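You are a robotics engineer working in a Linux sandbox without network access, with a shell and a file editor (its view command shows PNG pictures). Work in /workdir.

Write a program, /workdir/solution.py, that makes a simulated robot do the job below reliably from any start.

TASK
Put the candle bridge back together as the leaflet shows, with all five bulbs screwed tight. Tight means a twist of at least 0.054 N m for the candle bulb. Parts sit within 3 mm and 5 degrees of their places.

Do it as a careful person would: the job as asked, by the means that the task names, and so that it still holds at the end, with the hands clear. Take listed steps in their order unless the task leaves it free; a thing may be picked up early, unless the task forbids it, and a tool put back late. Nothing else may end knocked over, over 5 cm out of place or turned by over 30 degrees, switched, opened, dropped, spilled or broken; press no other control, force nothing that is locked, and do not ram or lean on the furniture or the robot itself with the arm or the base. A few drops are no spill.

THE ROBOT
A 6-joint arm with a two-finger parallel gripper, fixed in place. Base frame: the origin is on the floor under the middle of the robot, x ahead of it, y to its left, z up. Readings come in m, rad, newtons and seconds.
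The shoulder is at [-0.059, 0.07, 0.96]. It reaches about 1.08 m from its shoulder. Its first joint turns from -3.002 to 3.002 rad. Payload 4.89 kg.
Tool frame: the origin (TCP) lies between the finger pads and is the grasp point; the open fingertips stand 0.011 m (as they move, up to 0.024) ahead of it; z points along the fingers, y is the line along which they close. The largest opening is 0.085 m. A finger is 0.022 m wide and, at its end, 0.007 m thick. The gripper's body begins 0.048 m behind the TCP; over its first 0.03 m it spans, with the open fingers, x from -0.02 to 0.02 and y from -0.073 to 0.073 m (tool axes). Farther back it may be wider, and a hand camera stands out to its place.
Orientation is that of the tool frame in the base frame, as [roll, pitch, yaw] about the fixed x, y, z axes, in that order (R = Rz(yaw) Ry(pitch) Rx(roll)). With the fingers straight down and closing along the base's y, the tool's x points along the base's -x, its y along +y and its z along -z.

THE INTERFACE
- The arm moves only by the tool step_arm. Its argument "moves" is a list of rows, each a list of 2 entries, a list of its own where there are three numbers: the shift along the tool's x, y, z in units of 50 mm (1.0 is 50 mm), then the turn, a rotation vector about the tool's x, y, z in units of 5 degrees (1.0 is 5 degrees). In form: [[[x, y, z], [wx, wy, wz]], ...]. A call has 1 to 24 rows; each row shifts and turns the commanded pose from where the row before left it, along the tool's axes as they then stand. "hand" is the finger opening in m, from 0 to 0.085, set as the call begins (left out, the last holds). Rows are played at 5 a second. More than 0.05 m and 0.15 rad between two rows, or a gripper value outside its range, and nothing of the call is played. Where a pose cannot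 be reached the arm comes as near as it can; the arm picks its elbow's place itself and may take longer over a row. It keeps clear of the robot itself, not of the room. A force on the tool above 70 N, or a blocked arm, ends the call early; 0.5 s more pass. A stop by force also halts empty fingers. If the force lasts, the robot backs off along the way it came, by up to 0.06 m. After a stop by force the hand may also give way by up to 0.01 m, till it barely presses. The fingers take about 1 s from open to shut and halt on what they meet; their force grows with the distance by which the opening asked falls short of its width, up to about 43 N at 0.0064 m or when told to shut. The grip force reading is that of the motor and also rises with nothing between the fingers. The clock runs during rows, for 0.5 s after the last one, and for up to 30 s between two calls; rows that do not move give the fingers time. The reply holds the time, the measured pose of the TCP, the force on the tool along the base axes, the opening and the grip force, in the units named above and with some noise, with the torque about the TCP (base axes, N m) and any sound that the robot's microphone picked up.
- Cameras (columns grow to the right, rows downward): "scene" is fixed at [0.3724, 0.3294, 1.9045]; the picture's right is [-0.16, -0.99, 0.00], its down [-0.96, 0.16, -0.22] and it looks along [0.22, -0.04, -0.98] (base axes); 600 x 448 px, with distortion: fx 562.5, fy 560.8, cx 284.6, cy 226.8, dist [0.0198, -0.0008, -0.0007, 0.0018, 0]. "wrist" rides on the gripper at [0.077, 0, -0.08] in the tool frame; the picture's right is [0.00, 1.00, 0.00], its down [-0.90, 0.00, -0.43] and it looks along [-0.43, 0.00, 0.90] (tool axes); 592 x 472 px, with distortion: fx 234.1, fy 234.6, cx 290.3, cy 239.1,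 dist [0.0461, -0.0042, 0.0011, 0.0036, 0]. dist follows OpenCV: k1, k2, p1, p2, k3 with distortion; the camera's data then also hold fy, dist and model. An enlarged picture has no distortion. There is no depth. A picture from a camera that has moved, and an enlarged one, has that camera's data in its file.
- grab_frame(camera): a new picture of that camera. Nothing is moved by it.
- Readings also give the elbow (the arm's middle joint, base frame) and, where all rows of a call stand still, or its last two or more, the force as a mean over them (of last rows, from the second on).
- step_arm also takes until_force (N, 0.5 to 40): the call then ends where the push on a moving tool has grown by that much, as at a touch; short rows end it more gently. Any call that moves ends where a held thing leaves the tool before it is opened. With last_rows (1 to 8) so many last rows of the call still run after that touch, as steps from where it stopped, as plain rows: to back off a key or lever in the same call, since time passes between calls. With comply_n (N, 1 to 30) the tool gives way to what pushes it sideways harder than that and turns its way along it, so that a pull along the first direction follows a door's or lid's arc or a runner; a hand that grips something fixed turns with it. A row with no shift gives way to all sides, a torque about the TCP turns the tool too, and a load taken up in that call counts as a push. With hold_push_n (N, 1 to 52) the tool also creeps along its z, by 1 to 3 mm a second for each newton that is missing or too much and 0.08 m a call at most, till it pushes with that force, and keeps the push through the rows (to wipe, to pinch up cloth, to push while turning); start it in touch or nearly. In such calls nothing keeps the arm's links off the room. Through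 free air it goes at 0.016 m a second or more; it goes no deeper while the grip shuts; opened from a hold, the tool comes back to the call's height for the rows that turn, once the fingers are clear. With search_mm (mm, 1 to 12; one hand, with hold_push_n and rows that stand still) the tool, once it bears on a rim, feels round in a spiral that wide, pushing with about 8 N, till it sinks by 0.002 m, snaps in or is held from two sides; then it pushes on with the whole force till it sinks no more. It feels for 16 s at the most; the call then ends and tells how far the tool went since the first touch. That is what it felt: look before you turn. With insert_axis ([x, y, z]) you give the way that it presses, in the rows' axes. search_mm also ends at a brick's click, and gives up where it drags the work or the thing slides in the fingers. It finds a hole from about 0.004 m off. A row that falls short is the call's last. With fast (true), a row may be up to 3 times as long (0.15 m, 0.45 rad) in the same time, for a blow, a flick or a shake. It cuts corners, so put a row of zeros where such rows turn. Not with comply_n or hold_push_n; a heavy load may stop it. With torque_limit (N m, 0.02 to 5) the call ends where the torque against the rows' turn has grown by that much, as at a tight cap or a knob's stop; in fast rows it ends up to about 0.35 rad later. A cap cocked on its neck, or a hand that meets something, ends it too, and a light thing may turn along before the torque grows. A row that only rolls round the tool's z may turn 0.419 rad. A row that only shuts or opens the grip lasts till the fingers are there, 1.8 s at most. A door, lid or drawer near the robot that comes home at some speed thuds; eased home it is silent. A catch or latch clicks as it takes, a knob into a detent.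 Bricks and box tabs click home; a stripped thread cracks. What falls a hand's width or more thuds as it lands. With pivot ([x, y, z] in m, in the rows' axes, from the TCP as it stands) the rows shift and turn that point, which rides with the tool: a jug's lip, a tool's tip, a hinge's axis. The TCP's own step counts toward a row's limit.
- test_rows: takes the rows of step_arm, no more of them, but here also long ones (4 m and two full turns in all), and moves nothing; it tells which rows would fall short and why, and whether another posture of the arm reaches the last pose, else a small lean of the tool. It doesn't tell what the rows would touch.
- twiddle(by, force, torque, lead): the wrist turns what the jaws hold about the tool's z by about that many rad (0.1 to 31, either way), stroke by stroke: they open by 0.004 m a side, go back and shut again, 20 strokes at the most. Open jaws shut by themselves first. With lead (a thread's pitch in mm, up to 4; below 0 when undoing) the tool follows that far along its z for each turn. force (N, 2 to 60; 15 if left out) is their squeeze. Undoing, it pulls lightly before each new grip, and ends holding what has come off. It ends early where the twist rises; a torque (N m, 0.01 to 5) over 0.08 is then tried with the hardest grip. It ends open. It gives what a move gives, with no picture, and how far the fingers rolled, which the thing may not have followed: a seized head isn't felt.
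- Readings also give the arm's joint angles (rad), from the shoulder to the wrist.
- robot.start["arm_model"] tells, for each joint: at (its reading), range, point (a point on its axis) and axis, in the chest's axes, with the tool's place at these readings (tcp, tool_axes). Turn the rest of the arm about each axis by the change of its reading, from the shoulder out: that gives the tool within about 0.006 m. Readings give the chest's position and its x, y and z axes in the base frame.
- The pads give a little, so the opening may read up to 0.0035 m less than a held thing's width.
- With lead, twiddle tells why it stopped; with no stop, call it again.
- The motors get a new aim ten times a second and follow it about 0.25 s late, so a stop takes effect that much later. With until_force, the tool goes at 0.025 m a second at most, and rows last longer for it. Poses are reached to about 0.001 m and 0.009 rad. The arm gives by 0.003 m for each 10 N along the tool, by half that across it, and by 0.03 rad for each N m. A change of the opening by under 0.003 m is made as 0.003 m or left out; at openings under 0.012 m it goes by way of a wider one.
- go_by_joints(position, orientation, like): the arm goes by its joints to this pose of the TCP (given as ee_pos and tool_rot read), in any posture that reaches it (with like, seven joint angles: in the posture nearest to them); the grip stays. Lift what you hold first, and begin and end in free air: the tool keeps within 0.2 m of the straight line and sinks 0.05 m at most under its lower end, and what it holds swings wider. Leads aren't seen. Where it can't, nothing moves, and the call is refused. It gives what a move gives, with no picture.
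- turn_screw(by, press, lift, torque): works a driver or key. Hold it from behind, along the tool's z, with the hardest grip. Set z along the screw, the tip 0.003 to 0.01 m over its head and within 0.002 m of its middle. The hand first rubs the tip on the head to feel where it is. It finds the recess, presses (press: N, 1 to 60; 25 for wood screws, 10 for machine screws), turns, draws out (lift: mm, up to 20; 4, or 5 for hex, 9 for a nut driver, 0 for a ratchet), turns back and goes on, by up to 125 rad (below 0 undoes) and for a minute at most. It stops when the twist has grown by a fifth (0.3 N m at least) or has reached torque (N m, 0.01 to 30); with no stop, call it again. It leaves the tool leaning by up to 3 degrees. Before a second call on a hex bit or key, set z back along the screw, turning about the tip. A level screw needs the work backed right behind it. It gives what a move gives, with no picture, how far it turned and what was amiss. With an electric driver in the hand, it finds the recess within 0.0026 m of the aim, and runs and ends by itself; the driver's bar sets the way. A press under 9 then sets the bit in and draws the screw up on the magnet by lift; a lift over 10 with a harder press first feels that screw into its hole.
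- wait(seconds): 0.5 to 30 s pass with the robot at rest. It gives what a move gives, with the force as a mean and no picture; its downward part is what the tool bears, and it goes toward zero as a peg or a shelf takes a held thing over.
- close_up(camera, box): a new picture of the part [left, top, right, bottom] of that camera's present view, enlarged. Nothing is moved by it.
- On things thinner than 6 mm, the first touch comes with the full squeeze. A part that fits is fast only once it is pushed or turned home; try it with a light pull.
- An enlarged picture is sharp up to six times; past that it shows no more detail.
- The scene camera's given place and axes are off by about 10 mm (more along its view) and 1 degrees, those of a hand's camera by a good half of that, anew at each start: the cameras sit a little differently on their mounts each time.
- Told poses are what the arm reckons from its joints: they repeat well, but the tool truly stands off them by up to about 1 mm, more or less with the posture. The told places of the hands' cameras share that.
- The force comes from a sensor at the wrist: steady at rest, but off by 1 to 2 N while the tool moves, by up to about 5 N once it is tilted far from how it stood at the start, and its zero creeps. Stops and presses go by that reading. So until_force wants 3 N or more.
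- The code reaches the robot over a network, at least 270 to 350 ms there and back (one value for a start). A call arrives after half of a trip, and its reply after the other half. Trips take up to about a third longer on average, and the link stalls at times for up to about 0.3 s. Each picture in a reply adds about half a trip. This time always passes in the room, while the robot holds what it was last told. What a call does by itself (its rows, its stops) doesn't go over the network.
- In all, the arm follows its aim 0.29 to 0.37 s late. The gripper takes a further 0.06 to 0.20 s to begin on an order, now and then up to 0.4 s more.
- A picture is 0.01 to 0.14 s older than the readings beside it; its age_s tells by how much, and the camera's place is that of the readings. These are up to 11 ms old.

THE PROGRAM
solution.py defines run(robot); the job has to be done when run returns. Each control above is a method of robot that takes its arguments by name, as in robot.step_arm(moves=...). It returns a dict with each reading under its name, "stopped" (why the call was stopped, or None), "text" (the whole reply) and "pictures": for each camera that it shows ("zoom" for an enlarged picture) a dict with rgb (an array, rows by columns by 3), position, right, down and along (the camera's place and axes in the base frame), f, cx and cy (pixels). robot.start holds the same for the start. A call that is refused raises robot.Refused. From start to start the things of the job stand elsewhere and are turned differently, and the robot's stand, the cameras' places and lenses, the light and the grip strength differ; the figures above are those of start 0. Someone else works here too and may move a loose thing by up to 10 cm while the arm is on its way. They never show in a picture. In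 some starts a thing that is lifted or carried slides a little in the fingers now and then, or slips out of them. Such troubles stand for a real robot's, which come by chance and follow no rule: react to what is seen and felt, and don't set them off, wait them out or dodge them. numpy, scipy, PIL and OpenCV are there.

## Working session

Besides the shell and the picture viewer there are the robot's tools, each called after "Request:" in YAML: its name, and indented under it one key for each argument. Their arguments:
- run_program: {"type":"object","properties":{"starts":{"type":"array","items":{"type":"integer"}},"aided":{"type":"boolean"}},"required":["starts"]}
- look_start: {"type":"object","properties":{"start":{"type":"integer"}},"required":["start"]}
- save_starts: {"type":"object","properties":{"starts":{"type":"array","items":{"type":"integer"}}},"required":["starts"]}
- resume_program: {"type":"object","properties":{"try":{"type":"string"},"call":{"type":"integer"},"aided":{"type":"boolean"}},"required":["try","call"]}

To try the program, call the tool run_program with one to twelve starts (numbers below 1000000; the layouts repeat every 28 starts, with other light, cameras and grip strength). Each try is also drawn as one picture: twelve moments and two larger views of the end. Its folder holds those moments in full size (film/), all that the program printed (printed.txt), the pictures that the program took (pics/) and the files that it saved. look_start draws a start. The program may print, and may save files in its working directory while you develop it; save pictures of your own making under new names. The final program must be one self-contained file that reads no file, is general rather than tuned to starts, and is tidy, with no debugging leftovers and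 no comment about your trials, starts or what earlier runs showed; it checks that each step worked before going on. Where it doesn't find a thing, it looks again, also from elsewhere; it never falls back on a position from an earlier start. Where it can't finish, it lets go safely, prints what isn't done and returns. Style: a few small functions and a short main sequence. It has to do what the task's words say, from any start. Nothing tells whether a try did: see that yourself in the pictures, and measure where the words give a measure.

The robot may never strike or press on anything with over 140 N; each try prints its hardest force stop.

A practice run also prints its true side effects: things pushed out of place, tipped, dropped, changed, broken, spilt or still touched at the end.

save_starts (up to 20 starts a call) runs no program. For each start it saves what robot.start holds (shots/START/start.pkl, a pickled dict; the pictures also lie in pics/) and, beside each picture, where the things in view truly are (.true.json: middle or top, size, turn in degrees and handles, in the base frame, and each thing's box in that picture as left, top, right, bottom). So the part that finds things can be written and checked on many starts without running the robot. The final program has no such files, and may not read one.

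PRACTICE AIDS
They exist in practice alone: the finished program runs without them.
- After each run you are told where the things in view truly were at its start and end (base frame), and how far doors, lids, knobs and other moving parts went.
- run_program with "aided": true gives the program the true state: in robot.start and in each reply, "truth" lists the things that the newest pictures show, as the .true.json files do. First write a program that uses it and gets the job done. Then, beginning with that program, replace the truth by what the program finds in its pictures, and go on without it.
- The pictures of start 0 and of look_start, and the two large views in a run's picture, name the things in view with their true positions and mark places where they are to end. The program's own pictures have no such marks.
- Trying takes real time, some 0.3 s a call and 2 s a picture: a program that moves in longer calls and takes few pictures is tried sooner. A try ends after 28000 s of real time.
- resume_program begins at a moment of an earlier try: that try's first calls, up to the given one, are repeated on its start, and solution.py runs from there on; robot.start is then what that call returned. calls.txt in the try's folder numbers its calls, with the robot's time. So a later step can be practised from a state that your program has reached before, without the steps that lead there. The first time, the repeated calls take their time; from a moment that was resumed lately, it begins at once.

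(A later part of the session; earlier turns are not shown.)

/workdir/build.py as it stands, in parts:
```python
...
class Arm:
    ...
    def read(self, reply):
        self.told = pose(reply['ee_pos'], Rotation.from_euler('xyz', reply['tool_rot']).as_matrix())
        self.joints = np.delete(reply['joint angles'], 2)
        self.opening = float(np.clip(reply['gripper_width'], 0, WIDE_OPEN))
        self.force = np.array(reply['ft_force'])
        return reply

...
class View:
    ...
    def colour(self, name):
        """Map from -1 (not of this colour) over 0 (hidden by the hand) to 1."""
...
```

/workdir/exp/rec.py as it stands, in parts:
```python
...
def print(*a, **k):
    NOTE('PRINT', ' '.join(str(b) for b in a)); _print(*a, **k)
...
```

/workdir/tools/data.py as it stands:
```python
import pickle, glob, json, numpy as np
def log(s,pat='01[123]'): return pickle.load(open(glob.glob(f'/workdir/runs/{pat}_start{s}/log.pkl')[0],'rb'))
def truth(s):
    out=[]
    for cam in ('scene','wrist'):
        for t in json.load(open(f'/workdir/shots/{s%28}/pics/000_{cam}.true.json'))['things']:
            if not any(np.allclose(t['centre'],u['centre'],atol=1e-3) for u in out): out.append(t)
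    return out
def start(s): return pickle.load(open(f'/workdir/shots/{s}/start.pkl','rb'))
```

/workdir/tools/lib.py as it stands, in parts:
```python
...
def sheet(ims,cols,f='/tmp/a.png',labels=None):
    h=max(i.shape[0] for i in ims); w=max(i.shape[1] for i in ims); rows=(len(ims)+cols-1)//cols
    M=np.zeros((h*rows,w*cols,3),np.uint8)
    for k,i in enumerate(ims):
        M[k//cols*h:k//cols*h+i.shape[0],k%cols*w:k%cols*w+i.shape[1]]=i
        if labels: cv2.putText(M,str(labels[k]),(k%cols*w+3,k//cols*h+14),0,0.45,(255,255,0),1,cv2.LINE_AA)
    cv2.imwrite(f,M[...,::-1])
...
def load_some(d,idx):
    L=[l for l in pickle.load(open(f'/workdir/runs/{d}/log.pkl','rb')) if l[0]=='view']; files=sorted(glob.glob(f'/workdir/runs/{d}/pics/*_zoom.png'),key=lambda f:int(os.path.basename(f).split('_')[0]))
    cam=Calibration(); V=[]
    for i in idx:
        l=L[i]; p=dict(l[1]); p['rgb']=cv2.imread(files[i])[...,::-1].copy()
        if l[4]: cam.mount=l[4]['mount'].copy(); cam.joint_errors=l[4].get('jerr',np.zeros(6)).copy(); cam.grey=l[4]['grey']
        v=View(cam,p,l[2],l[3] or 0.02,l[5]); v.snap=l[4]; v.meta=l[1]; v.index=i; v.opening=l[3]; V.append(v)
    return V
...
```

```bash
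cd /workdir && cat tools/lib.py && cat /tmp/s.py && cat exp/rec.py && cat tools/sum.sh && sed -n 1,75p src/30_arm.py
```

```text
import glob, sys, time, pickle, os
exec(compile('\n'.join(open(f).read() for f in sorted(glob.glob('/workdir/src/*.py'))),'/workdir/build.py','exec'))
open('/workdir/build.py','w').write('\n'.join(open(f).read() for f in sorted(glob.glob('/workdir/src/*.py'))))
sys.path.insert(0,'/workdir/tools')
from data import *
np.set_printoptions(suppress=True,linewidth=160,precision=3)
def draw(view,things,scale=1,held=(),crop=None,col=(0,255,255)):
    im=cv2.resize(view.rgb,None,fx=scale,fy=scale,interpolation=cv2.INTER_CUBIC)
    for t in things:
        e=Edges(t,view,[o for o in things if o is not t],0.001)
        if e.count:
            for u in (view.project(e.points)[0]+0.5)*scale-0.5: cv2.circle(im,(int(u[0]*16),int(u[1]*16)),12,col,-1,cv2.LINE_AA,4)
    return im
def sheet(ims,cols,f='/tmp/a.png',labels=None):
    h=max(i.shape[0] for i in ims); w=max(i.shape[1] for i in ims); rows=(len(ims)+cols-1)//cols
    M=np.zeros((h*rows,w*cols,3),np.uint8)
    for k,i in enumerate(ims):
        M[k//cols*h:k//cols*h+i.shape[0],k%cols*w:k%cols*w+i.shape[1]]=i
        if labels: cv2.putText(M,str(labels[k]),(k%cols*w+3,k//cols*h+14),0,0.45,(255,255,0),1,cv2.LINE_AA)
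    cv2.imwrite(f,M[...,::-1])
def oldviews(L,cam,tag='tile'):
    return [View(cam,l['pic'],pose(l['p'],l['R']),l['w']) for l in L if l['tag']==tag or tag is None]
def fulls(L,cam):
    F=[]
    for l in L:
        if l['tag']=='full':
            p=dict(l['pic']); K=np.array([[p['f'],0,p['cx']],[0,p['fy'],p['cy']],[0,0,1]]); K2=K.copy(); K2[0,0]=K2[1,1]=p['f']=p['f']*1.06
            p['rgb']=cv2.undistort(p['rgb'],K,np.array(p['dist']),None,K2); F.append(View(cam,p,pose(l['p'],l['R']),0.085))
    return F
def ortho(v,T,x0,x1,y0,y1,r,z=0):
    g=np.stack(np.meshgrid(np.arange(x0,x1,r),np.arange(y1,y0,-r),[z]),-1)[:,:,0]*MM
    uv=v.project(carry(T,g))[0].astype(np.float32); return cv2.remap(v.rgb,uv,None,cv2.INTER_LINEAR),cv2.remap(v.free,uv,None,cv2.INTER_LINEAR)
def ticks(o,x0,x1,y0,y1,r,step=100):
    for x in range(int(np.ceil(x0/step))*step,int(x1),step): u=int((x-x0)/r); cv2.line(o,(u,0),(u,8),(0,255,255)); cv2.putText(o,str(x),(u+2,18),0,0.35,(255,255,0))
    for y in range(int(np.ceil(y0/step))*step,int(y1),step): u=int((y1-y)/r); cv2.line(o,(0,u),(8,u),(0,255,255)); cv2.putText(o,str(y),(10,u+4),0,0.35,(255,255,0))
    return o
SHAPES={s.name:s for s in (RING,SLEEVE,BULB,FIR,TOADSTOOL,BRIDGE,PEG_BOARD,HOLE_BOARD,VALVE_RACK,LEAFLET,TABLE,SURROUNDINGS)}
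def load(d,cam=None):
    """views (with .snap) and end snapshot of a run folder"""
    L=pickle.load(open(f'/workdir/runs/{d}/log.pkl','rb')); files=sorted(glob.glob(f'/workdir/runs/{d}/pics/*_zoom.png'),key=lambda f:int(os.path.basename(f).split('_')[0]))
    cam=cam or Calibration(); V=[]
    for l,f in zip([l for l in L if l[0]=='view'],files):
        p=dict(l[1]); p['rgb']=cv2.imread(f)[...,::-1].copy(); v=View(cam,p,l[2],l[3],*l[5:6]); v.snap=l[4]; v.meta=l[1]; V.append(v)
    end=L[-1][1]
    if end: cam.mount=end['mount'].copy(); cam.grey=end['grey']
    return V,end
def things_of(snap,key='fixed'): return [Thing(SHAPES[n],p.copy()) for n,p in snap[key]]
def classes(v):
    im=np.zeros(v.rgb.shape,np.float32)
    for n,c in (('brass',(255,160,0)),('cream',(0,200,255)),('white',(255,255,255)),('green',(0,255,0)),('red',(255,0,0))):
        im+=np.maximum(v.colour(n),0)[...,None]*np.array(c)
    return np.uint8(np.clip(im,0,255))
def recal(d):
    V,end=load(d); s=V[3].snap; V[0].calibration.mount=s['mount'].copy(); T=things_of(s); bridge=T[0]; before=bridge.pose
    calibrate(bridge,V[3:9],[T[4]])
    for t in T[1:5]: t.pose=bridge.pose@inverse(before)@t.pose; settle(t,V[:9],T[:5])
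    f=T[3].pose@TABLE_FROM_RACK; f[2,3]=bridge.pose[2,3]; T[5].pose=T[6].pose=f
    return V,T
def recal(d):
    V,end=load(d); s=V[3].snap; V[0].calibration.mount=s['mount'].copy(); T=things_of(s); bridge=T[0]; before=bridge.pose
    calibrate(bridge,V[3:9],[T[4]])
    for t in T[1:5]: t.pose=bridge.pose@inverse(before)@t.pose
    settle(T[4],V[:9],T[:1]); T[1:4]=[settle_either_way(b.shape,b.pose,V[:9],[T[0],T[4]])[1] for b in T[1:4]]
    if carry(inverse(T[3].pose),bridge.middle)[0]>0: T[3].pose=T[3].pose@pose(axes=turn(np.pi*UP))
    f=T[3].pose@TABLE_FROM_RACK; f[2,3]=bridge.pose[2,3]; T[5].pose=T[6].pose=f
    return V,T
def report(st,dbg,found,all=True):
    tr=truth(st)
    for p,m1,m2,sh,gap,m in dbg:
        c=[t for t in tr if t['name']==p.shape.name]; e=min(c,key=lambda t:length(t['centre']-p.middle)) if c else None
        d=(p.middle-e['centre'])*1e3 if e else None; near=e and length(d)<25; tilt=angle(p.axis,UP)/DEG
        if not all and p in found and max(m1,m2)>0.85 and (not near or (length(d)<4 and (abs(tilt-e['tilt'])<7 or abs(180-tilt-e['tilt'])<7 and p.shape is SLEEVE))): continue
        if not all and p not in found and max(m1,m2)<0.55 and not near: continue
        print('%s %-13s %.2f %.2f sh %5.2f gap %4.1f m %4.1f tilt %3.0f'%('+' if p in found else '-',p.shape.name,m1,m2,sh,gap*1e3,m,tilt), ('err %s tilt %d'%(np.round(d,1),e['tilt'])) if near else np.round(p.middle,3))
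def close_sets(sts=(0,9,1,21),run='017'):
    """(start, part, its four close views, others)"""
    out=[]
    for st in sts:
        V,end=load(f'{run}_start{st}'); T=things_of(end); L=things_of(end,'loose')
        for k,p in enumerate(L):
            C=V[15+4*k:19+4*k]; out.append((st,p,C,T[:6]+[q for q in L if q is not p]))
    return out
def notes_of(d): return [l for l in pickle.load(open(f'/workdir/runs/{d}/log.pkl','rb')) if l[0]=='note']
def load_some(d,idx):
    L=[l for l in pickle.load(open(f'/workdir/runs/{d}/log.pkl','rb')) if l[0]=='view']; files=sorted(glob.glob(f'/workdir/runs/{d}/pics/*_zoom.png'),key=lambda f:int(os.path.basename(f).split('_')[0]))
    cam=Calibration(); V=[]
    for i in idx:
        l=L[i]; p=dict(l[1]); p['rgb']=cv2.imread(files[i])[...,::-1].copy()
        if l[4]: cam.mount=l[4]['mount'].copy(); cam.joint_errors=l[4].get('jerr',np.zeros(6)).copy(); cam.grey=l[4]['grey']
        v=View(cam,p,l[2],l[3] or 0.02,l[5]); v.snap=l[4]; v.meta=l[1]; v.index=i; v.opening=l[3]; V.append(v)
    return V
def noted(d,i):
    out=[]
    for n in notes_of(d):
        if n[2]==i and n[1] in('held','bridge','sits','pre'): out.append(Thing(SHAPES[n[3][0][0]],n[3][0][1]))
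        if n[2] in(i,i+1) and n[1]=='inspect': out+=[Thing(SHAPES[a],b) for a,b in n[3][1]]
    return out
def show(d,idx,cols=3,size=440,f='/tmp/a.png',marks=True):
    ims=[]
    for v in load_some(d,idx):
        im=draw(v,noted(d,v.index) if marks else [],2,held=[]) ; 
        if marks and v.snap and v.snap['held']: im=draw(v,T:=noted(d,v.index),2,held=[t for t in T if t.shape is not BRIDGE])
        ims.append(cv2.resize(im,(size,int(size*im.shape[0]/im.shape[1])),interpolation=cv2.INTER_AREA))
    sheet(ims,cols,f,list(idx))
def NOTE(*a): pass
def topview(things,centre,half=0.12,px=440,tools=(),opening=0.02):
    im=np.full((px,px,3),60,np.uint8); f=lambda p:np.int32(np.column_stack([px/2-(p[:,1]-centre[1])*px/2/half,px/2-(p[:,0]-centre[0])*px/2/half])*16)
    cols=dict(wood=(170,130,80),red=(170,40,40))
    P=[(carry(t.pose,p.hull),t,p) for t in things if t.shape not in(TABLE,SURROUNDINGS) for p in t.shape.pieces]
    for h,t,p in sorted(P,key=lambda a:a[0][:,2].max()):
        c={RING:(220,180,40),SLEEVE:(240,230,190),BULB:(255,255,255),FIR:(30,140,50),TOADSTOOL:(255,60,60)}.get(t.shape) or cols.get(p.colour,(120,120,160))
        H=cv2.convexHull(f(h)); cv2.fillConvexPoly(im,H,c,cv2.LINE_AA,4); cv2.polylines(im,[H],True,(0,0,0),1,cv2.LINE_AA,4)
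        if t.shape is BULB: cv2.circle(im,tuple(f(t.pose[None,:3,3])[0]),40,(200,150,0),-1,cv2.LINE_AA,4)
    for T in tools:
        B=hand_boxes(opening)
        for b in B[:4]: cv2.polylines(im,[cv2.convexHull(f(carry(T,b)))],True,(0,255,255),1,cv2.LINE_AA,4)
    return im
exec(open('/workdir/tools/lib.py').read())
show(sys.argv[1],eval(sys.argv[2]),cols=int(sys.argv[3]) if len(sys.argv)>3 else 3,size=int(sys.argv[4]) if len(sys.argv)>4 else 440)


# ---- development recorder
import pickle, time, traceback
LOG = []; NOTES = []; CALLS = [0]; T0 = time.time()
np.set_printoptions(suppress=True, precision=2, linewidth=200)
_vi = View.__init__
def _init(self, camera, picture, tool, opening, distance):
    _vi(self, camera, picture, tool, opening, distance)
    self.index = sum(1 for l in LOG if l[0] == 'view')
    LOG.append(('view', {k: v for k, v in picture.items() if k != 'rgb'}, tool, opening, snapshot(), distance))
View.__init__ = _init
JOB = [None]
def snapshot():
    j = JOB[0]
    if j is None or j.table is None: return None
    d = lambda t: (t.shape.name, t.pose.copy())
    return dict(mount=j.arm.calibration.mount.copy(), jerr=j.arm.calibration.joint_errors.copy(), grey=j.arm.calibration.grey, fixed=[d(t) for t in [j.bridge, *j.boards, j.leaflet, *j.furniture, *j.seated(j.bridge)]], loose=[d(t) for t in j.loose],
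                held=j.held and j.held.name, grip=j.grip.copy(), joints=j.arm.joints, filled=[SEATS.index(s) for s in j.filled], failed=list(j.failed), calls=CALLS[0])
def _plain(a):
    if isinstance(a, Thing): return (a.shape.name, a.pose.copy())
    if isinstance(a, Grasp): return dict(a._asdict())
    if isinstance(a, Seat): return str(a)
    if isinstance(a, list): return [_plain(b) for b in a]
    return a
def _text(a):
    if isinstance(a, Thing): return '<%s %s t%d>' % (a.shape.name.split()[-1], np.round(a.middle * 1e3).astype(int), angle(a.axis, UP) / DEG + .5)
    if isinstance(a, Grasp): return 'cost %.1f tilt %d/%d w %.1f+%.1f' % (a.cost, tilt(a.frame @ a.grip) / DEG + .5, tilt(a.grip) / DEG + .5, a.width * 1e3, (a.opening - a.width) * 500)
    if isinstance(a, list): return '[' + ' '.join(_text(b) for b in a) + ']'
    if isinstance(a, float): return '%.2f' % a
    if isinstance(a, np.ndarray): return '(' + ' '.join('%.2f' % v for v in a.ravel()) + ')'
    if isinstance(a, str): return a.split('; the commanded')[0].replace('the force on the tool changed by as much as was asked', 'FORCE')[:160]
    return str(a)
def NOTE(tag, *args):
    n = sum(1 for l in LOG if l[0] == 'view') - 1
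    LOG.append(('note', tag, n, [_plain(a) for a in args]))
    with open('notes.txt', 'a') as f: f.write('v%d c%d %s %s\n' % (n, CALLS[0], tag, ' '.join(_text(a) for a in args)))
_print = print
def print(*a, **k):
    NOTE('PRINT', ' '.join(str(b) for b in a)); _print(*a, **k)
class _Counted:
    def __init__(self, robot): self._r = robot
    def __getattr__(self, name):
        a = getattr(self._r, name)
        if name in ('start', 'Refused'): return a
        def call(**k):
            CALLS[0] += 1
            r = a(**k)
            for line in r['text'].split('\n'):
                if any(w in line for w in ('leant', 'thud', 'crack', 'click', 'sound', 'heard')): NOTE('TEXT', line)
            return r
        return call
_ji = Job.__init__
def _jinit(self, robot):
    _ji(self, robot); JOB[0] = self
Job.__init__ = _jinit
def dump():
    LOG.append(('end', snapshot())); pickle.dump(LOG, open('log.pkl', 'wb'))
def recorded(main):
    def run(robot):
        try: main(_Counted(robot))
        except Exception: NOTE('CRASH', traceback.format_exc()); traceback.print_exc()
        dump(); _print('real %.0f cpu %.0f calls %d' % (time.time() - T0, time.process_time(), CALLS[0]))
    return run
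run = recorded(run)
#!/bin/bash
# summary of a batch: tools/sum.sh RUN
cd /workdir; for d in runs/$1_start*; do echo "== $d $(grep -c ' insert ' $d/notes.txt) ins $(grep -c ' feel ' $d/notes.txt) feel $(grep -c ' aside ' $d/notes.txt) aside $(grep -c ' survey ' $d/notes.txt) surveys"; grep -E " (PRINT|CRASH|sweep|TEXT|touch|drag) " $d/notes.txt | cut -c1-${2:-170}; done

# ---------------------------------------------------------------- the arm's and the hand's geometry

SHOULDER = np.array([0.06, 0, 0.96])
UPPER_ARM, FOREARM, WRIST_SIDE, WRIST_DROP, HAND_LENGTH = 0.425, 0.3922, 0.1337, 0.0998, 0.2421
JOINT_LOW = np.array([-2.9, -1.5, 0.12, -1.1, 0.3, -2.98])
JOINT_HIGH = np.array([2.9, 1.9, 2.7, 4.7, 2.85, 2.98])
WIDE_OPEN = 0.085


def arm_points(joints):
    """Elbow, forearm's end, the two wrist centres, and the tool's pose."""
    q = np.moveaxis(joints, -1, 0)
    left = heading(q[0] + np.pi / 2)
    elbow = SHOULDER + UPPER_ARM * heading(q[0], np.pi / 2 - q[1])
    end = elbow + FOREARM * heading(q[0], np.pi / 2 - q[1] - q[2])
    drop = heading(q[0], q[3] - q[1] - q[2])
    z = np.cos(q[4])[..., None] * left + np.sin(q[4])[..., None] * np.cross(left, drop)
    x = -np.cos(q[5])[..., None] * drop - np.sin(q[5])[..., None] * np.cross(z, drop)
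    inner = end + WRIST_SIDE * left
    outer = inner + WRIST_DROP * drop
    return elbow, end, inner, outer, pose(outer + HAND_LENGTH * z, axes_from(z, x))


def tool_at(joints):
    return arm_points(joints)[-1]


def joints_for(tool):
    """Joint angles (elbow up) for tool poses; NaN where a pose is out of reach."""
    x, z = tool[..., :3, 0], tool[..., :3, 2]
    wrist = tool[..., :3, 3] - HAND_LENGTH * z - SHOULDER
    with np.errstate(invalid='ignore', divide='ignore'):
        swing = np.arctan2(wrist[..., 1], wrist[..., 0]) - np.arcsin(WRIST_SIDE / length(wrist[..., :2]))
        ahead, left = heading(swing), heading(swing + np.pi / 2)
        drop = unit(np.cross(z, left))
        end = wrist - WRIST_DROP * drop
        out, high = dot(end, ahead), end[..., 2]
        bend = np.arccos((out ** 2 + high ** 2 - UPPER_ARM ** 2 - FOREARM ** 2) / (2 * UPPER_ARM * FOREARM))
        lift = np.arctan2(out, high) - np.arctan2(FOREARM * np.sin(bend), UPPER_ARM + FOREARM * np.cos(bend))
        joints = np.stack([swing, lift, bend, lift + bend + np.arctan2(drop[..., 2], dot(drop, ahead)),
                           angle(z, left), np.arctan2(-dot(x, np.cross(z, drop)), -dot(x, drop))], -1)
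        return np.where(np.all((joints > JOINT_LOW) & (joints < JOINT_HIGH), -1)[..., None], joints, np.nan)


def with_joint_errors(tools, errors):
    """Tool poses as they come out when each joint stands off by a little."""
    moved = tool_at(joints_for(tools) + errors)
    return np.where(np.isfinite(moved), moved, tools)


def fingertip(opening):
    """How far the fingertips stand ahead of the TCP."""
    return np.sqrt(0.0575 ** 2 - (opening / 2 - 0.0057) ** 2) - 0.033


def hand_boxes(opening):
    """Corners of the boxes that enclose what the wrist camera sees of the hand, the four of the fingers first."""
    h, t = opening / 2 / MM, fingertip(opening) / MM
    finger = [Box((-11, h, t - 38), (11, h + 7.5, t)), Box((-7, h, t - 38), (7, h + 13, t - 6)),
              Box((-19, 0.75 * h, -70), (19, h + 30, t - 35)), Box((-20, 0, -80), (20, 75, -49))]
    return [box.hull * side for box in finger for side in ([1, 1, 1], [1, -1, 1])]


def finger_spheres(opening):
    """Centres and radii of the spheres and bare points that stand for the fingers: their corners, and the rest."""
    h, t = opening / 2 / MM, fingertip(opening) / MM
    grid = itertools.product
    corners = [*grid((-11, 11), [h + 7.5], [t], [0]), *grid((-7, 7), [h + 13], [t - 6], [0])]
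    rest = [*grid((-11, -5.5, 0, 5.5, 11), [h], [t], [0]), *grid((-5.5, 0, 5.5), [h + 7.5], [t], [0]),
            *grid((-11, 11), (h, h + 7.5), t - np.array([5, 10, 16, 22, 29, 36]), [0]),
            *grid((-7, 0, 7), [h + 3.75], t - np.array([4, 11, 18, 25, 32]), [3.75]),
            *grid([0], [h + 6.5], t - np.array([12, 19, 26, 33]), [6.5]),
            *grid((-7, 7), [h + 13], t - np.array([16, 26]), [0])]
    return [np.vstack([finger, np.array(finger) * [1, -1, 1, 1]]) * MM for finger in (corners, rest)]
```

```bash
cd /workdir && sed -n 1,320p src/80_job.py
```

```text
# ---------------------------------------------------------------- knowing the table

TABLE_HEIGHT_GUESS = 0.74


def box_corners(middle, half):
    return middle + np.array(list(itertools.product((-1, 1), repeat=3))) * half


def table_grey(views, aim):
    """The colour in which the camera shows the bare table."""
    around = aim + 0.35 * np.sqrt(RANDOM.random((3000, 1))) * heading(RANDOM.uniform(0, 2 * np.pi, 3000))
    colours = np.vstack([sample(view.smooth * view.free[..., None], view.project(around)[0]) for view in views])
    colours = colours[colours.min(1) > 5]
    tint = np.ptp(np.log(colours), axis=1)
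    return np.median(colours[tint < np.median(tint)], 0)


class Workplace:
    """The arm together with what it knows of the table, and its ways of finding that out."""

    def __init__(self, robot):
        self.arm = Arm(robot)
        self.bridge = self.table = self.leaflet = self.held = None
        self.boards, self.furniture, self.loose, self.filled = [], [], [], []
        self.grip = np.eye(4)

    def seated(self, bridge, but=None):
        return [Thing(seat.shape, seat.frame(bridge)) for seat in self.filled if seat != but]

    @property
    def solids(self):
        return [self.bridge, *self.boards, self.leaflet, *self.seated(self.bridge)]

    @property
    def fixed(self):
        return self.solids + self.furniture

    @property
    def things(self):
        return self.fixed + self.loose

    def travel(self, goal, opening=None):
        """Go to a posture on a clear way."""
        arm = self.arm
        load = self.held and carry(inverse(self.grip), self.held.hull)
        rows = route(arm.joints, goal, max(arm.opening, opening or 0), self.things, load)
        stopped = arm.follow(tool_at(rows), **({} if opening is None else {'hand': opening}))
        if stopped:
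            raise Trouble(stopped)

    def view_of(self, points, frame_points, distance, slant, earlier=(), novelty=0.0, subject=None):
        """Go to a good viewpoint for some points (of a subject) and take a picture that holds the frame points."""
        screens = without(self.things, subject)
        for joints in viewpoints(self.arm, points, distance, slant * DEG, self.things, screens, earlier, novelty)[:4]:
            try:
                self.travel(joints, WIDE_OPEN)
            except Trouble:
                continue
            return self.arm.look(frame_points)
        raise Trouble('no viewpoint can be reached')

    def overview(self, aim, turned):
        """Three wide views from high over a place."""
        arm = self.arm
        bearing = np.arctan2(*(aim - SHOULDER)[1::-1]) + turned
        ahead, left = heading(bearing), heading(bearing + np.pi / 2)
        middle = (SHOULDER + ahead * np.clip(length((aim - SHOULDER)[:2]) - 0.06, 0.4, 0.62)) * [1, 1, 0]
        height = aim[2] + 0.45
        arm.move(shifted(arm.tool, (height - arm.tool[2, 3]) * UP), 0.04, hand=WIDE_OPEN)
        views = []
        for side in np.array([1, 0, -1]) * np.copysign(0.27, (arm.tool[:3, 3] - middle) @ left):
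            goal = joints_for(pose(middle + side * left + height * UP, axes_from(-UP, -ahead)))
            if np.isfinite(goal[0]):
                arm.follow(tool_at(joint_line(arm.joints, goal)))
                views.append(arm.look())
        return views

    def find_fixtures(self):
        """Find bridge, boards and leaflet in wide views of the place that the room's camera is aimed at."""
        scene, views = self.arm.robot.start['pictures']['scene'], []
        aim = scene['position'] + np.array(scene['along']) * (TABLE_HEIGHT_GUESS - scene['position'][2]) / scene['along'][2]
        for turned in 0, 0.5, -0.5:
            views += self.overview(aim, turned)
            self.arm.calibration.grey = table_grey(views, aim)
            try:
                self.bridge = find_large(BRIDGE, pose(aim[2] * UP), views, [])
                refine(self.bridge, views, [], on_table(10 * MM, 3 * DEG, 10 * MM), (4, 3, 2, 2), MOUNT_SPREAD)
                self.boards = name_boards(find_slabs(views, self.bridge), views, [self.bridge])
                leaning = pose(self.bridge.pose[2, 3] * UP, turn(X * LEAFLET_SLOPE))
                self.leaflet = find_large(LEAFLET, leaning, views, [self.bridge, *self.boards])
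                return views
            except Trouble as trouble:
                print(f'looking again: {trouble}')
        raise Trouble('the work place was not recognised')

    def locate_table(self):
        """The valve rack is fixed to the table, with its left side towards the bridge."""
        rack = self.boards[2]
        if carry(inverse(rack.pose), self.bridge.middle)[0] > 0:
            rack.pose = rack.pose @ pose(axes=turn(np.pi * UP))
        frame = rack.pose @ TABLE_FROM_RACK
        frame[2, 3] = self.bridge.pose[2, 3]
        self.table = Thing(TABLE, frame)
        self.furniture = [self.table, Thing(SURROUNDINGS, frame)]

    def bridge_views(self, distances_and_slants):
        """Views of the whole bridge from different sides, with the hand turned differently."""
        marks, outline, views = carry(self.bridge.pose, BRIDGE_MARKS) + 25 * MM * UP, self.bridge.hull, []
        for distance, slant in distances_and_slants:
            views.append(self.view_of(marks, outline + 0.1 * (outline - self.bridge.middle), distance, slant, views, 1.0))
        return views

    def table_views(self, columns=3, rows=2, distance=0.42, slant=5):
        """Views that cover the table's working part, patch by patch."""
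        views, half = [], np.array([0.5 / columns + 0.025, 0.25 / rows + 0.035, 0.02])
        for column in range(columns):
            for row in range(rows)[::-1 if column % 2 else 1]:
                middle = np.array([0.02 + (column + 0.5) / columns, 0.01 + 0.5 * (row + 0.5) / rows, 0.03])
                patch = carry(self.table.pose, box_corners(middle, half))
                views.append(self.view_of((patch + patch.mean(0)) / 2, patch, distance, slant, views[-1:] if slant > 20 else ()))
        return views

    def get_bearings(self):
        """Find the large things, calibrate the camera on the bridge, measure them again and find the parts."""
        wide = self.find_fixtures()
        self.locate_table()
        before = self.bridge.pose
        close = self.bridge_views([(0.33, 10), (0.28, 40), (0.4, 40), (0.28, 40), (0.33, 25), (0.28, 40)])
        calibrate(self.bridge, close, [self.leaflet])
        for thing in *self.boards, self.leaflet, *self.furniture:
            thing.pose = self.bridge.pose @ inverse(before) @ thing.pose
        settle(self.leaflet, wide + close, [self.bridge])
        views = self.table_views()
        self.boards = name_boards([board.pose for board in self.boards], views, [self.bridge, self.leaflet])
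        self.locate_table()
        self.loose = find_parts(close + views, self.table, self.solids, self.on_the_table)

    def on_the_table(self, points):
        """Tells which points lie on the table's working part, and not under the leaning leaflet."""
        local, by_leaflet = (carry(inverse(thing.pose), points) for thing in (self.table, self.leaflet))
        sheltered = (np.abs(by_leaflet[..., 0]) < LEAFLET.high[0] + 10 * MM) & (by_leaflet[..., 2] < 0)
        return np.all((local > [0, -0.015, -0.01]) & (local < [1.1, 0.66, 0.25]), -1) & ~sheltered

    def survey(self, thorough):
        """Find everything anew; a thorough survey looks more closely, and from the sides."""
        views = self.table_views(4, 3, 0.3, 25) if thorough else self.table_views()
        screens = [self.leaflet, *self.boards]
        if refine(self.bridge, views, self.solids, on_table(2 * MM, 0.5 * DEG), (2, 1.5, 1)) < 0.5:
            self.bridge = find_large(BRIDGE, pose(self.table.pose[2, 3] * UP), views, screens[:1])
            self.bridge.pose[2, 3] = self.table.pose[2, 3]
        for thing in screens:
            if refine(thing, views, self.solids, on_table(2 * MM, 0.5 * DEG), (2, 1.5, 1)) < 0.4:
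                settle(thing, views, self.solids)
        views += self.bridge_views([(0.3, 35), (0.3, 35)])
        self.loose = find_parts(views, self.table, self.solids, self.on_the_table, thorough)
        NOTE('survey', thorough, self.loose)

    def inspect(self, part):
        """Look at a part from two sides and find anew what lies around it; returns the part as it is now."""
        middle, views = part.middle, []
        for slant in 20, 35:
            frame_points = box_corners(middle, np.array([0.07, 0.07, 0.03]))
            views.append(self.view_of(part.hull[::5], frame_points, 0.25, slant, views, subject=part))
        for thing in self.bridge, *self.boards:
            refine(thing, views, self.things, on_table(1 * MM, 0.2 * DEG), (2, 1, 0.7))

        def near(points):
            return self.on_the_table(points) & (length((points - middle)[..., :2]) < 70 * MM)

        before = [old for old in self.loose if old is part or near(old.middle)]
        rest = without(self.loose, *before)
        on_bridge = self.bridge.distance(part.hull, 5 * MM).min() < 3 * MM and middle[2] > self.table.pose[2, 3] + 22 * MM
        found = find_parts(views, self.table, self.solids + rest, near, on_bridge)
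        unseen = [old for old in before if not plainly_gone(old, views)
                  and all(length(new.middle - old.middle) > 20 * MM for new in found if new.shape is old.shape)]
        if part in unseen and fit_part(part, views, self.things, free_pose(2 * MM, 3 * DEG)) > 0.7:
            found.append(part)
        self.loose = rest + found + without(unseen, part)
        NOTE('inspect', part, found, unseen)
        alike = [new for new in found if new.shape is part.shape]
        if not alike:
            raise Trouble(f'the {part.shape.name} is not where it was')
        return min(alike, key=lambda new: length(new.middle - middle))

    def measure_grip(self):
        """See how the held part sits in the fingers."""
        part = Thing(self.held, self.arm.tool @ inverse(self.grip))
        view = self.arm.look(np.vstack([part.middle + 1.3 * (part.hull - part.middle), box_corners(part.middle, 15 * MM)]))
        view.mask(hand_boxes(self.arm.opening)[:4], 0.5 * MM)
        merit, seen = fit_in_hand(part, view)
        NOTE('held', seen, merit, (seen.middle - part.middle) @ view.tool[:3, :3] / MM, angle(seen.axis, part.axis) / DEG)
        if merit < 0.45:
            raise Trouble(f'the {part.shape.name} is not seen in the fingers')
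        self.grip = inverse(seen.pose) @ view.tool

    def bridge_in(self, view):
        """Follow the bridge if it has slid. Returns it as it seems to stand from the posture of this view."""
        play, fits = free_pose(0.7 * MM, 0.15 * DEG), []
        for reach in 0.5, 2, 5:
            bridge = Thing(BRIDGE, self.bridge.pose)
            screens = self.seated(bridge) + self.loose + ([Thing(self.held, view.tool @ inverse(self.grip))] if self.held else [])
            align(bridge, [view], screens, on_table(reach * MM, 0.2 * reach * DEG) + play / 2)
            fits.append((refine(bridge, [view], screens, play, (1.5, 1, 0.7, 0.7)) - 0.02 * reach, bridge))
            if fits[-1][0] > 0.72:
                break
        support, bridge = max(fits, key=lambda fit: fit[0])
        NOTE('slid', np.array([fit[0] for fit in fits]), (bridge.middle - self.bridge.middle) / MM)
        if support < 0.35:
            raise Astray('the bridge is not where it was')
        place = self.bridge.pose[:3, 3] + (bridge.middle - self.bridge.middle) * [1, 1, 0]
        self.bridge.pose = pose(place, axes_from(UP, bridge.pose[:3, 0]))
        NOTE('bridge', bridge)
        return bridge

    def surroundings(self, seat):
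        """Corners of the space around a seat that a picture of it should hold."""
        return box_corners(seat.frame(self.bridge, min(seat.depth, 30) * MM)[:3, 3], np.array([0.06, 0.06, 0.05]))

    def height_in(self, seat, view, bridge):
        """How far over its home a view shows the part in a seat; None if it shows none."""
        screens, search = [bridge, *self.seated(bridge, seat), *self.loose], ColourSearch(seat.shape, [view])
        spread, fits = np.diag([0.4 * MM, 0.4 * MM, 2 * MM, 1.5 * DEG, 1.5 * DEG, 0]), []
        for height in np.arange(0, seat.depth - 1, 5) * MM:
            part = Thing(seat.shape, seat.frame(bridge, seat.depth * MM - height))
            fits.append((fit_part(part, [view], screens, spread) + 0.2 * search.share(part), part))
            if fits[-1][0] > 0.8:
                break
        support, part = max(fits, key=lambda fit: fit[0])
        off = part.pose[:3, 3] - seat.frame(bridge)[:3, 3]
        NOTE('sits', part, support, off / MM, angle(part.axis, bridge.axis) / DEG)
        like_socket = seat.shape is BULB and angle(view.eye - part.middle, UP) < 20 * DEG
        return off[2] if support > 0.55 and length(off[:2]) < 2.5 * MM and not like_socket else None


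# ---------------------------------------------------------------- the job

SCREW_HEIGHT, SET_IN, THREAD_PITCH = 32 * MM, 5 * MM, 1.8
TWIST = 0.13
HOME = 2.8 * MM


class Job(Workplace):
    """Handling of the parts."""

    def __init__(self, robot):
        super().__init__(robot)
        self.failed, self.dragged, self.finished = [], [], []

    # ---- choosing what to take

    def grasp_for_seat(self, part, seat):
        others = without(self.things, part)
        return plan_grasp(part, others, True, lambda grip, width: release_on_seat(
            seat, self.bridge, grip, width, others, self.arm.tool)[1], self.failed)

    def grasp_to_move(self, part):
        others, places = without(self.things, part), free_places(part.shape, self.table, self.things)
        return plan_grasp(part, others, False, lambda grip, width: release_aside(
            part.shape, *places, grip, width, others, self.arm.tool)[1], self.failed)

    def drag_for(self, part):
        plan = {RING: plan_hook, SLEEVE: plan_roll, BULB: plan_roll}.get(part.shape)
        tried = sum(length(middle - part.middle) < 2 * MM for middle in self.dragged)
        return plan and tried < 2 and plan(part, self.table, self.solids, without(self.loose, part), self.fixed)

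    def sweep_for(self, part):
        return plan_sweep(part, self.table, self.solids, without(self.loose, part), self.fixed)

    def failures_at(self, part):
        return sum(length(tool[:3, 3] - part.middle) < 50 * MM for tool in self.failed)

    def crowding(self, part):
        """Grows as other things come near a part, and with the grasps that failed there."""
        room = distance_to(without(self.things, part, self.table), part.hull[part.hull[:, 2] > part.middle[2]], 40 * MM).min()
        return self.failures_at(part) - room / (50 * MM)

    def easiest(self, seat):
        """The loose part that seems easiest to take for a seat."""
        parts = sorted((part for part in self.loose if part.shape is seat.shape), key=self.crowding)
        if not parts:
            raise Astray(f'no {seat.shape.name} is in view')
        for plan in functools.partial(self.grasp_for_seat, seat=seat), self.grasp_to_move, self.drag_for, self.sweep_for:
            for part in parts if len(parts) > 1 else ():
                if plan(part):
                    return part
        return parts[0]

    # ---- taking and moving parts

    def rise(self, height, way=UP):
        stopped = self.arm.move(shifted(self.arm.tool, height * way), 0.015, until_force=20)
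        if stopped:
            raise Trouble(stopped)

    def descend(self, tool, way, heights, force):
        """Come in along a way to a tool pose, through these heights (mm) over it; stop at a touch."""
        return self.arm.follow(shifted(tool, np.array(heights)[:, None] * MM * way), until_force=force)

    def comes_free(self, way, unloaded):
        """Lift the gripped part a little; if it sticks or something heavy hangs on it, set it down again."""
        start = self.arm.tool
        stuck = self.descend(start, way, [1.5, 3, 6, 10, 15], 15) or self.arm.force[2] < unloaded[2] - 2
        NOTE('free', stuck, self.arm.force - unloaded)
        if stuck:
            self.descend(start, way, [0], 10)
        return not stuck

    def pick(self, part, grasp):
        """Take a part and lift it clear."""
        arm, tool = self.arm, grasp.frame @ grasp.grip
        way = way_up(tool)
        self.failed.append(tool)
        self.travel(joints_for(shifted(tool, LIFT * way)), grasp.opening)
        seen = Thing(part.shape, grasp.frame)
        view = arm.look(seen.middle + 1.5 * (seen.hull - seen.middle))
        support = fit_part(seen, [view], without(self.things, part), on_table(2 * MM, 3 * DEG * length(part.axis[:2])))
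        NOTE('pre', seen, support, (seen.middle - part.middle) / MM)
        if support < 0.4:
```

```bash
cd /workdir && sed -n 321,610p src/80_job.py
```

```text
            raise Trouble(f'the {part.shape.name} is not where it was')
        tool, unloaded = seen.pose @ grasp.grip, arm.force
        stopped = self.descend(tool, way, [65, 45, 25, 12, 8, 5, 2.5, 0], 8)
        short = length(arm.tool[:3, 3] - tool[:3, 3])
        if short < 3 * MM:
            arm.set_opening(0)
        NOTE('grip', stopped, short / MM, arm.opening / MM, grasp.width / MM, arm.force)
        grip = inverse(seen.pose) @ arm.tool
        got = short < 3 * MM and -4.5 * MM < arm.opening - grasp.width < 2.5 * MM
        if not (got and self.comes_free(way, unloaded)):
            arm.set_opening(grasp.opening)
            self.rise(LIFT - short, way)
            raise Trouble(f'the fingers did not get hold of the {part.shape.name}')
        self.loose.remove(part)
        self.held, self.grip = part.shape, grip
        self.rise(LIFT - 15 * MM, way)
        self.check_hold()
        self.failed.pop()

    def check_hold(self):
        if self.arm.opening < 3 * MM:
            name, self.held = self.held.name, None
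            raise Astray(f'the {name} has slipped out of the fingers')

    def let_go(self, rise):
        self.check_hold()
        self.arm.set_opening(self.arm.opening + LET_GO)
        self.held = None
        self.rise(rise)

    def put_aside(self):
        """Lay the held part down at a free spot of the table."""
        arm, shape = self.arm, self.held
        places = free_places(shape, self.table, self.things)
        frame, _ = release_aside(shape, *places, self.grip, arm.opening, self.things, arm.tool)
        if frame is None:
            raise Trouble(f'there is no place to lay the {shape.name} down')
        tool = frame @ self.grip
        self.travel(joints_for(shifted(tool, LIFT * UP)))
        stopped = self.descend(tool, UP, [55, 30, 15, 10, 7, 5, 2.5, 0], 5)
        NOTE('aside', Thing(shape, frame), stopped, (arm.tool - tool)[:3, 3] / MM, arm.force)
        self.let_go(LIFT)
        self.loose.append(Thing(shape, frame))

    def drag(self, part, start, stroke, shift):
        """Press lightly on a part with the shut fingers, and draw or roll it to where it can be taken."""
        arm = self.arm
        self.dragged.append(part.middle)
        self.travel(joints_for(shifted(start, LIFT * UP)), 0)
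        touched = self.descend(start, UP, [55, 30, 12, 5, 2.5, *np.arange(1, -4, -0.7)], 4)
        height = (arm.tool - start)[2, 3]
        NOTE('touch', part, touched, height / MM, arm.force, shift / MM, tilt(start) / DEG)
        if touched and height < 4 * MM:
            pressed = shifted(start, (height - 0.9 * MM) * UP)
            arm.move(pressed)
            NOTE('pressed', arm.force)
            stopped = arm.move(shifted(pressed, stroke), 0.002, until_force=15)
            NOTE('drag', stopped, (arm.tool - start)[:3, 3] / MM, stroke / MM, arm.force)
            part.pose = shifted(part.pose, shift * length((arm.tool - start)[:2, 3]) / length(stroke))
        self.descend(arm.tool, UP, [1, 2, 4], 15)
        self.rise(LIFT)

    def sweep(self, start, stroke):
        """Push a part out of a tight place with the shut fingers, and see where it has gone."""
        arm = self.arm
        self.failed.append(start)
        self.travel(joints_for(shifted(start, LIFT * UP)), 0)
        stopped = self.descend(start, UP, [55, 30, 15, 8, 4, 0], 6) or arm.move(shifted(start, stroke), 0.003, until_force=8)
        NOTE('sweep', stopped, (arm.tool - start)[:3, 3] / MM, stroke / MM, arm.force)
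        arm.move(shifted(arm.tool, -min(3 * MM, length((arm.tool - start)[:2, 3])) * unit(stroke)))
        self.rise(LIFT)
        self.survey(thorough=False)

    def bring_into_open(self, part):
        """Lay a part that cannot be seated from where it lies somewhere else; or push it there; or clear its neighbour."""
        neighbours = sorted(without(self.loose, part), key=lambda other: length(other.middle - part.middle))
        for thing in [part] + [other for other in neighbours if length(other.middle - part.middle) < 90 * MM]:
            grasp = self.failures_at(thing) % 4 < 3 and self.grasp_to_move(thing)
            if grasp:
                NOTE('plan', grasp)
                self.pick(thing, grasp)
                return self.put_aside()
            if drag := self.drag_for(thing):
                return self.drag(thing, *drag)
            if sweep := self.sweep_for(thing):
                return self.sweep(*sweep)
        self.failed.append(part.pose)
        raise Astray(f'the {part.shape.name} cannot be got at')

    # ---- seating parts

    def hover(self, seat):
        """Hold the part over its seat. Returns the bridge as seen from there, and the pose to bring the part to."""
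        arm, bridge = self.arm, self.bridge
        for round_ in range(5):
            frame, _ = release_on_seat(seat, bridge, self.grip, arm.opening, self.things, arm.tool)
            if frame is None:
                raise Trouble(f'the {seat.shape.name} cannot be seated as it is held')
            above = pose(seat.frame(bridge, -HOVER)[:3, 3], frame[:3, :3]) @ self.grip
            if round_ and length(turn_between(arm.tool, above)) < 12 * DEG and length((above - arm.tool)[:3, 3]) < 15 * MM:
                return bridge, frame
            self.travel(joints_for(above))
            self.check_hold()
            self.measure_grip()
            bridge = self.bridge_in(arm.look(self.surroundings(seat)))
        raise Trouble(f'the {seat.shape.name} keeps shifting in the fingers')

    def lower(self, seat, bridge, frame):
        """Lower the held part towards a pose in its seat, feeling for the way if it meets the rim; tells if it went in."""
        arm, up, unloaded = self.arm, bridge.axis, self.arm.force
        entry = pose(seat.frame(bridge, 0)[:3, 3], frame[:3, :3]) @ self.grip
        depth = length(frame[:3, 3] - seat.frame(bridge, 0)[:3, 3]) / MM + (3 if seat.shape is BULB else 0)
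        touched = self.descend(entry, up, [12, 7, 4.5, 2.2, 0, *np.linspace(-2.2, -depth, int(depth / 5) + 2)], 6)
        at_touch = (entry - arm.tool)[:3, 3] @ up
        NOTE('insert', touched, at_touch / MM, depth, (arm.tool - entry)[:2, 3] / MM, arm.force)
        self.check_hold()
        found = touched and -4 * MM < at_touch < 3 * MM and arm.feel(-up)
        sunk = (entry - arm.tool)[:3, 3] @ up
        if touched and -4 * MM < at_touch < 3 * MM: NOTE('feel', found, sunk / MM, (arm.tool - entry)[:2, 3] / MM, arm.force)
        self.check_hold()
        if seat.shape is BULB:  # it stops on the thread; beside the socket it would sink deeper
            went_in = touched and (found or sunk > 3 * MM) and max(sunk, sunk - at_touch) < 7.5 * MM
        else:
            went_in = sunk > 7 * MM
        if went_in or not self.comes_free(up, unloaded):
            return True
        self.rise(HOVER + sunk - 15 * MM)
        return False

    def insert(self, seat):
        """Bring the held part into its seat and let go of it."""
        if not any(self.lower(seat, *self.hover(seat)) for _ in range(3)):
            raise Trouble(f'the {seat.shape.name} does not go in')
        self.let_go(seat.depth * MM + RETREAT)
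        self.filled.append(seat)

    def height_at(self, seat, expected=0.0):
        """How far over its home a part stands in a seat, or None. If that is not as expected, other sides are looked from."""
        views, heights = [self.arm.look(self.surroundings(seat))], []
        while True:
            heights.append(self.height_in(seat, views[-1], self.bridge_in(views[-1])))
            if heights[-1] is not None and abs(heights[-1] - expected) < HOME:
                return heights[-1]
            if len(views) == 3:
                return None if heights.count(None) > 1 else np.median([height for height in heights if height is not None])
            part = Thing(seat.shape, seat.frame(self.bridge))
            views.append(self.view_of(part.hull[::5] + 5 * MM * UP, self.surroundings(seat), 0.22, 45, views))

    def check_seat(self, seat, expected=0.0):
        height = self.height_at(seat, expected)
        if height is None:
            self.filled.remove(seat)
            raise Astray(f'the {seat.shape.name} is not in its seat')
        return height

    def look_around(self, seat, thorough):
        """Find everything anew after a mishap, by which a part may even have fallen into the seat."""
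        self.survey(thorough)
        if seat not in self.filled and self.height_at(seat) is not None:
            self.filled.append(seat)
            home = Thing(seat.shape, seat.frame(self.bridge)).middle
            self.loose = [part for part in self.loose if part.shape is not seat.shape or length((part.middle - home)[:2]) > 5 * MM]

    def turn_tight(self):
        """Turn the bulb between the fingers until it has resisted the twist twice running; tells if it did."""
        stops = 0
        for _ in range(6):
            reply = self.arm.do('twiddle', by=25, force=15, torque=TWIST, lead=THREAD_PITCH)
            NOTE('twiddle', reply['stopped'], reply['fingers rolled'], self.arm.tool[2, 3] / MM)
            if reply['stopped'] and 'twist' not in reply['stopped'] and 'too hard' not in reply['stopped']:
                return False
            stops = stops + 1 if reply['stopped'] else 0
            if stops == 2:
                return True
        return False

    def screw(self, seat):
        """Take the bulb that stands in its socket from above and turn it tight."""
        arm = self.arm
        tools = seat.frame(self.bridge, -SCREW_HEIGHT) @ spins(24) @ pose(axes=turn(np.pi * Y))
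        tool = tools[np.argmin(strain(tools) + effort(arm.joints, np.nan_to_num(joints_for(tools))))]
        self.travel(joints_for(shifted(tool, RETREAT * UP)), 30 * MM)
        tool[:3, 3] = seat.frame(self.bridge_in(arm.look(self.surroundings(seat))), -SCREW_HEIGHT)[:3, 3]
        tight = not self.descend(tool, UP, [40, 25, 12, 4, 0], 8) and self.turn_tight()
        arm.set_opening(30 * MM)
        self.rise(RETREAT)
        if self.check_seat(seat) > HOME or not tight:
            raise Trouble('the bulb is not tight yet')
        self.finished.append(seat)

    def work_on(self, seat):
        """Take one step towards having a seat finished."""
        if seat not in self.filled:
            part = self.inspect(self.easiest(seat))
        elif seat.shape is BULB:
            self.check_seat(seat, seat.depth * MM - SET_IN)
            return self.screw(seat)
        elif (height := self.check_seat(seat)) < HOME:
            return self.finished.append(seat)
        else:
            print(f'{seat}: it is not home and is put in anew')
            part = Thing(seat.shape, shifted(seat.frame(self.bridge), height * UP))
            self.filled.remove(seat)
            self.loose.append(part)
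        grasp = self.failures_at(part) % 4 < 2 and self.grasp_for_seat(part, seat)
        if not grasp:
            return self.bring_into_open(part)
        NOTE('plan', grasp)
        self.pick(part, grasp)
        self.insert(seat)

    def free_hand(self):
        """Get back to an empty hand in free air."""
        if room_on_way(self.arm.joints[None], self.arm.opening, self.things)[0] < 0.8 * TRAVEL_ROOM or self.held:
            self.rise(LIFT)
        if self.held:
            self.check_hold()
            self.put_aside()

    def finish(self, seat):
        """Work on a seat until it is finished; after a trouble, free the hand and, if something is astray, look around."""
        trouble, surveys = None, 0
        for _ in range(24):
            if seat in self.finished or surveys > 4:
                break
            try:
                if trouble:
                    self.free_hand()
                if isinstance(trouble, Astray):
                    surveys += 1
                    self.look_around(seat, thorough=surveys > 1)
                trouble = None
                self.work_on(seat)
            except Trouble as new:
                print(f'{seat}: {new}')
                trouble = new
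        if seat not in self.finished:
            raise Trouble(f'giving up on the {seat}')

    def look_over(self):
        """Step back and look at the parts that stand free; those that do not seem home no longer count as finished."""
        views = self.bridge_views([(0.3, 40), (0.3, 40)])
        bridges = [self.bridge_in(view) for view in views]
        for seat in [seat for seat in self.finished if seat.shape not in (RING, SLEEVE)]:
            heights = [self.height_in(seat, *pair) for pair in zip(views, bridges)]
            if not any(height is not None and abs(height) < HOME for height in heights):
                self.finished.remove(seat)

    def stand_back(self):
        """End with an empty hand in free air; a part that cannot be laid aside is set down where it is."""
        try:
            self.free_hand()
        except Trouble:
            if self.held:
                self.arm.move(shifted(self.arm.tool, -0.4 * UP), 0.01, until_force=5)
                self.arm.set_opening(self.arm.opening + LET_GO)
            self.arm.move(shifted(self.arm.tool, LIFT * UP), until_force=20)


def attempt(step, times=3):
    """Do a step, and do it again if it meets with trouble."""
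    for left in reversed(range(times)):
        try:
            return step()
        except Trouble as trouble:
            if not left:
                raise
            print(f'trying again: {trouble}')


def run(robot):
    job = Job(robot)
    try:
        attempt(job.get_bearings)
        for seat in SEATS:
            job.finish(seat)
        attempt(job.look_over)
        for seat in SEATS:
            job.finish(seat)
    except Trouble as trouble:
        print(trouble)
    if job.table:
        job.stand_back()
    undone = [str(seat) for seat in SEATS if seat not in job.finished]
    print('not done: ' + ', '.join(undone) if undone else 'the candle bridge is together and its bulbs are tight')
```

```bash
cd /workdir && grep -E "survey|PRINT" runs/042_start47/notes.txt | cut -c1-330 | head -30; cat > /tmp/i2.py <<'E'
exec(open('/workdir/tools/lib.py').read())
V=load_some('042_start47',range(3,15))
print(V[0].calibration.grey)
ims=[]
for v in V[6:12]:
    ims.append(cv2.resize(v.rgb,None,fx=.6,fy=.6,interpolation=cv2.INTER_AREA)); ims.append(cv2.resize(np.uint8(127*(1+v.colour('cream')))[...,None].repeat(3,2),None,fx=.6,fy=.6,interpolation=cv2.INTER_AREA))
sheet(ims,4)
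E
python3 /tmp/i2.py
```

```text
v54 c145 PRINT candle sleeve at +140 mm: the candle sleeve is not where it was
v54 c145 PRINT candle sleeve at +140 mm: no candle sleeve is in view
v62 c161 survey False [<tree [534 114 778] t1> <tree [451   5 777] t1> <toadstool [493 181 768] t1> <sleeve [435 551 769] t0> <bulb [553 -27 748] t89> <bulb [769 -57 748] t90> <bulb [ 769 -204  748] t90> <bulb [481 130 748] t90> <bulb [ 455 -162  748] t90>]
v71 c185 PRINT candle sleeve at -70 mm: no candle sleeve is in view
v79 c201 survey False [<tree [534 114 778] t1> <tree [451   5 777] t0> <toadstool [494 180 769] t0> <sleeve [566 586 770] t0> <bulb [553 -27 748] t90> <bulb [481 131 748] t89> <bulb [769 -57 749] t90> <bulb [ 769 -204  748] t90> <bulb [ 455 -161  748] t90>]
v88 c223 PRINT candle sleeve at +70 mm: no candle sleeve is in view
v96 c239 survey False [<tree [534 113 778] t0> <tree [451   5 778] t1> <toadstool [494 180 768] t0> <sleeve [770 486 770] t0> <bulb [553 -27 748] t90> <bulb [482 130 748] t89> <bulb [768 -57 749] t89> <bulb [ 769 -204  748] t90> <bulb [ 455 -162  748] t90>]
v105 c261 PRINT candle sleeve at +0 mm: no candle sleeve is in view
v113 c277 survey False [<tree [534 114 778] t1> <tree [451   5 777] t0> <toadstool [494 181 768] t0> <bulb [553 -27 749] t90> <bulb [769 -57 749] t90> <bulb [481 131 748] t90> <bulb [ 769 -204  749] t89> <bulb [ 455 -162  747] t89>]
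v116 c282 PRINT candle sleeve at +0 mm: no candle sleeve is in view
v130 c310 survey True [<tree [534 113 778] t0> <tree [452   5 777] t0> <toadstool [494 180 768] t0> <bulb [554 -27 748] t89> <bulb [769 -57 748] t90> <bulb [ 769 -204  749] t89> <bulb [482 131 748] t90> <bulb [ 456 -161  747] t90>]
v133 c315 PRINT candle sleeve at +0 mm: no candle sleeve is in view
v147 c343 survey True [<tree [535 113 778] t0> <tree [452   5 778] t0> <toadstool [494 180 768] t0> <bulb [769 -57 748] t90> <bulb [482 130 748] t90> <bulb [554 -27 748] t89> <bulb [ 769 -204  749] t89> <bulb [ 456 -161  748] t90>]
v150 c348 PRINT candle sleeve at +0 mm: no candle sleeve is in view
v164 c376 survey True [<tree [535 113 778] t0> <tree [452   5 778] t0> <toadstool [494 180 768] t0> <bulb [554 -27 748] t89> <bulb [769 -57 748] t90> <bulb [ 769 -203  748] t89> <bulb [482 130 748] t90> <bulb [ 456 -162  748] t89>]
v167 c381 PRINT candle sleeve at +0 mm: no candle sleeve is in view
v181 c409 survey True [<tree [534 113 778] t0> <tree [452   5 777] t0> <toadstool [494 181 769] t0> <bulb [553 -27 748] t90> <bulb [769 -57 748] t89> <bulb [482 131 748] t90> <bulb [ 769 -204  749] t89> <bulb [ 456 -162  748] t90>]
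v184 c414 PRINT candle sleeve at +0 mm: no candle sleeve is in view
v184 c414 PRINT giving up on the candle sleeve at +0 mm
v184 c414 PRINT not done: candle sleeve at +0 mm, candle bulb at -140 mm, candle bulb at +140 mm, candle bulb at -70 mm, candle bulb at +70 mm, candle bulb at +0 mm, fir tree a
[155.998 144.962 130.261]
```

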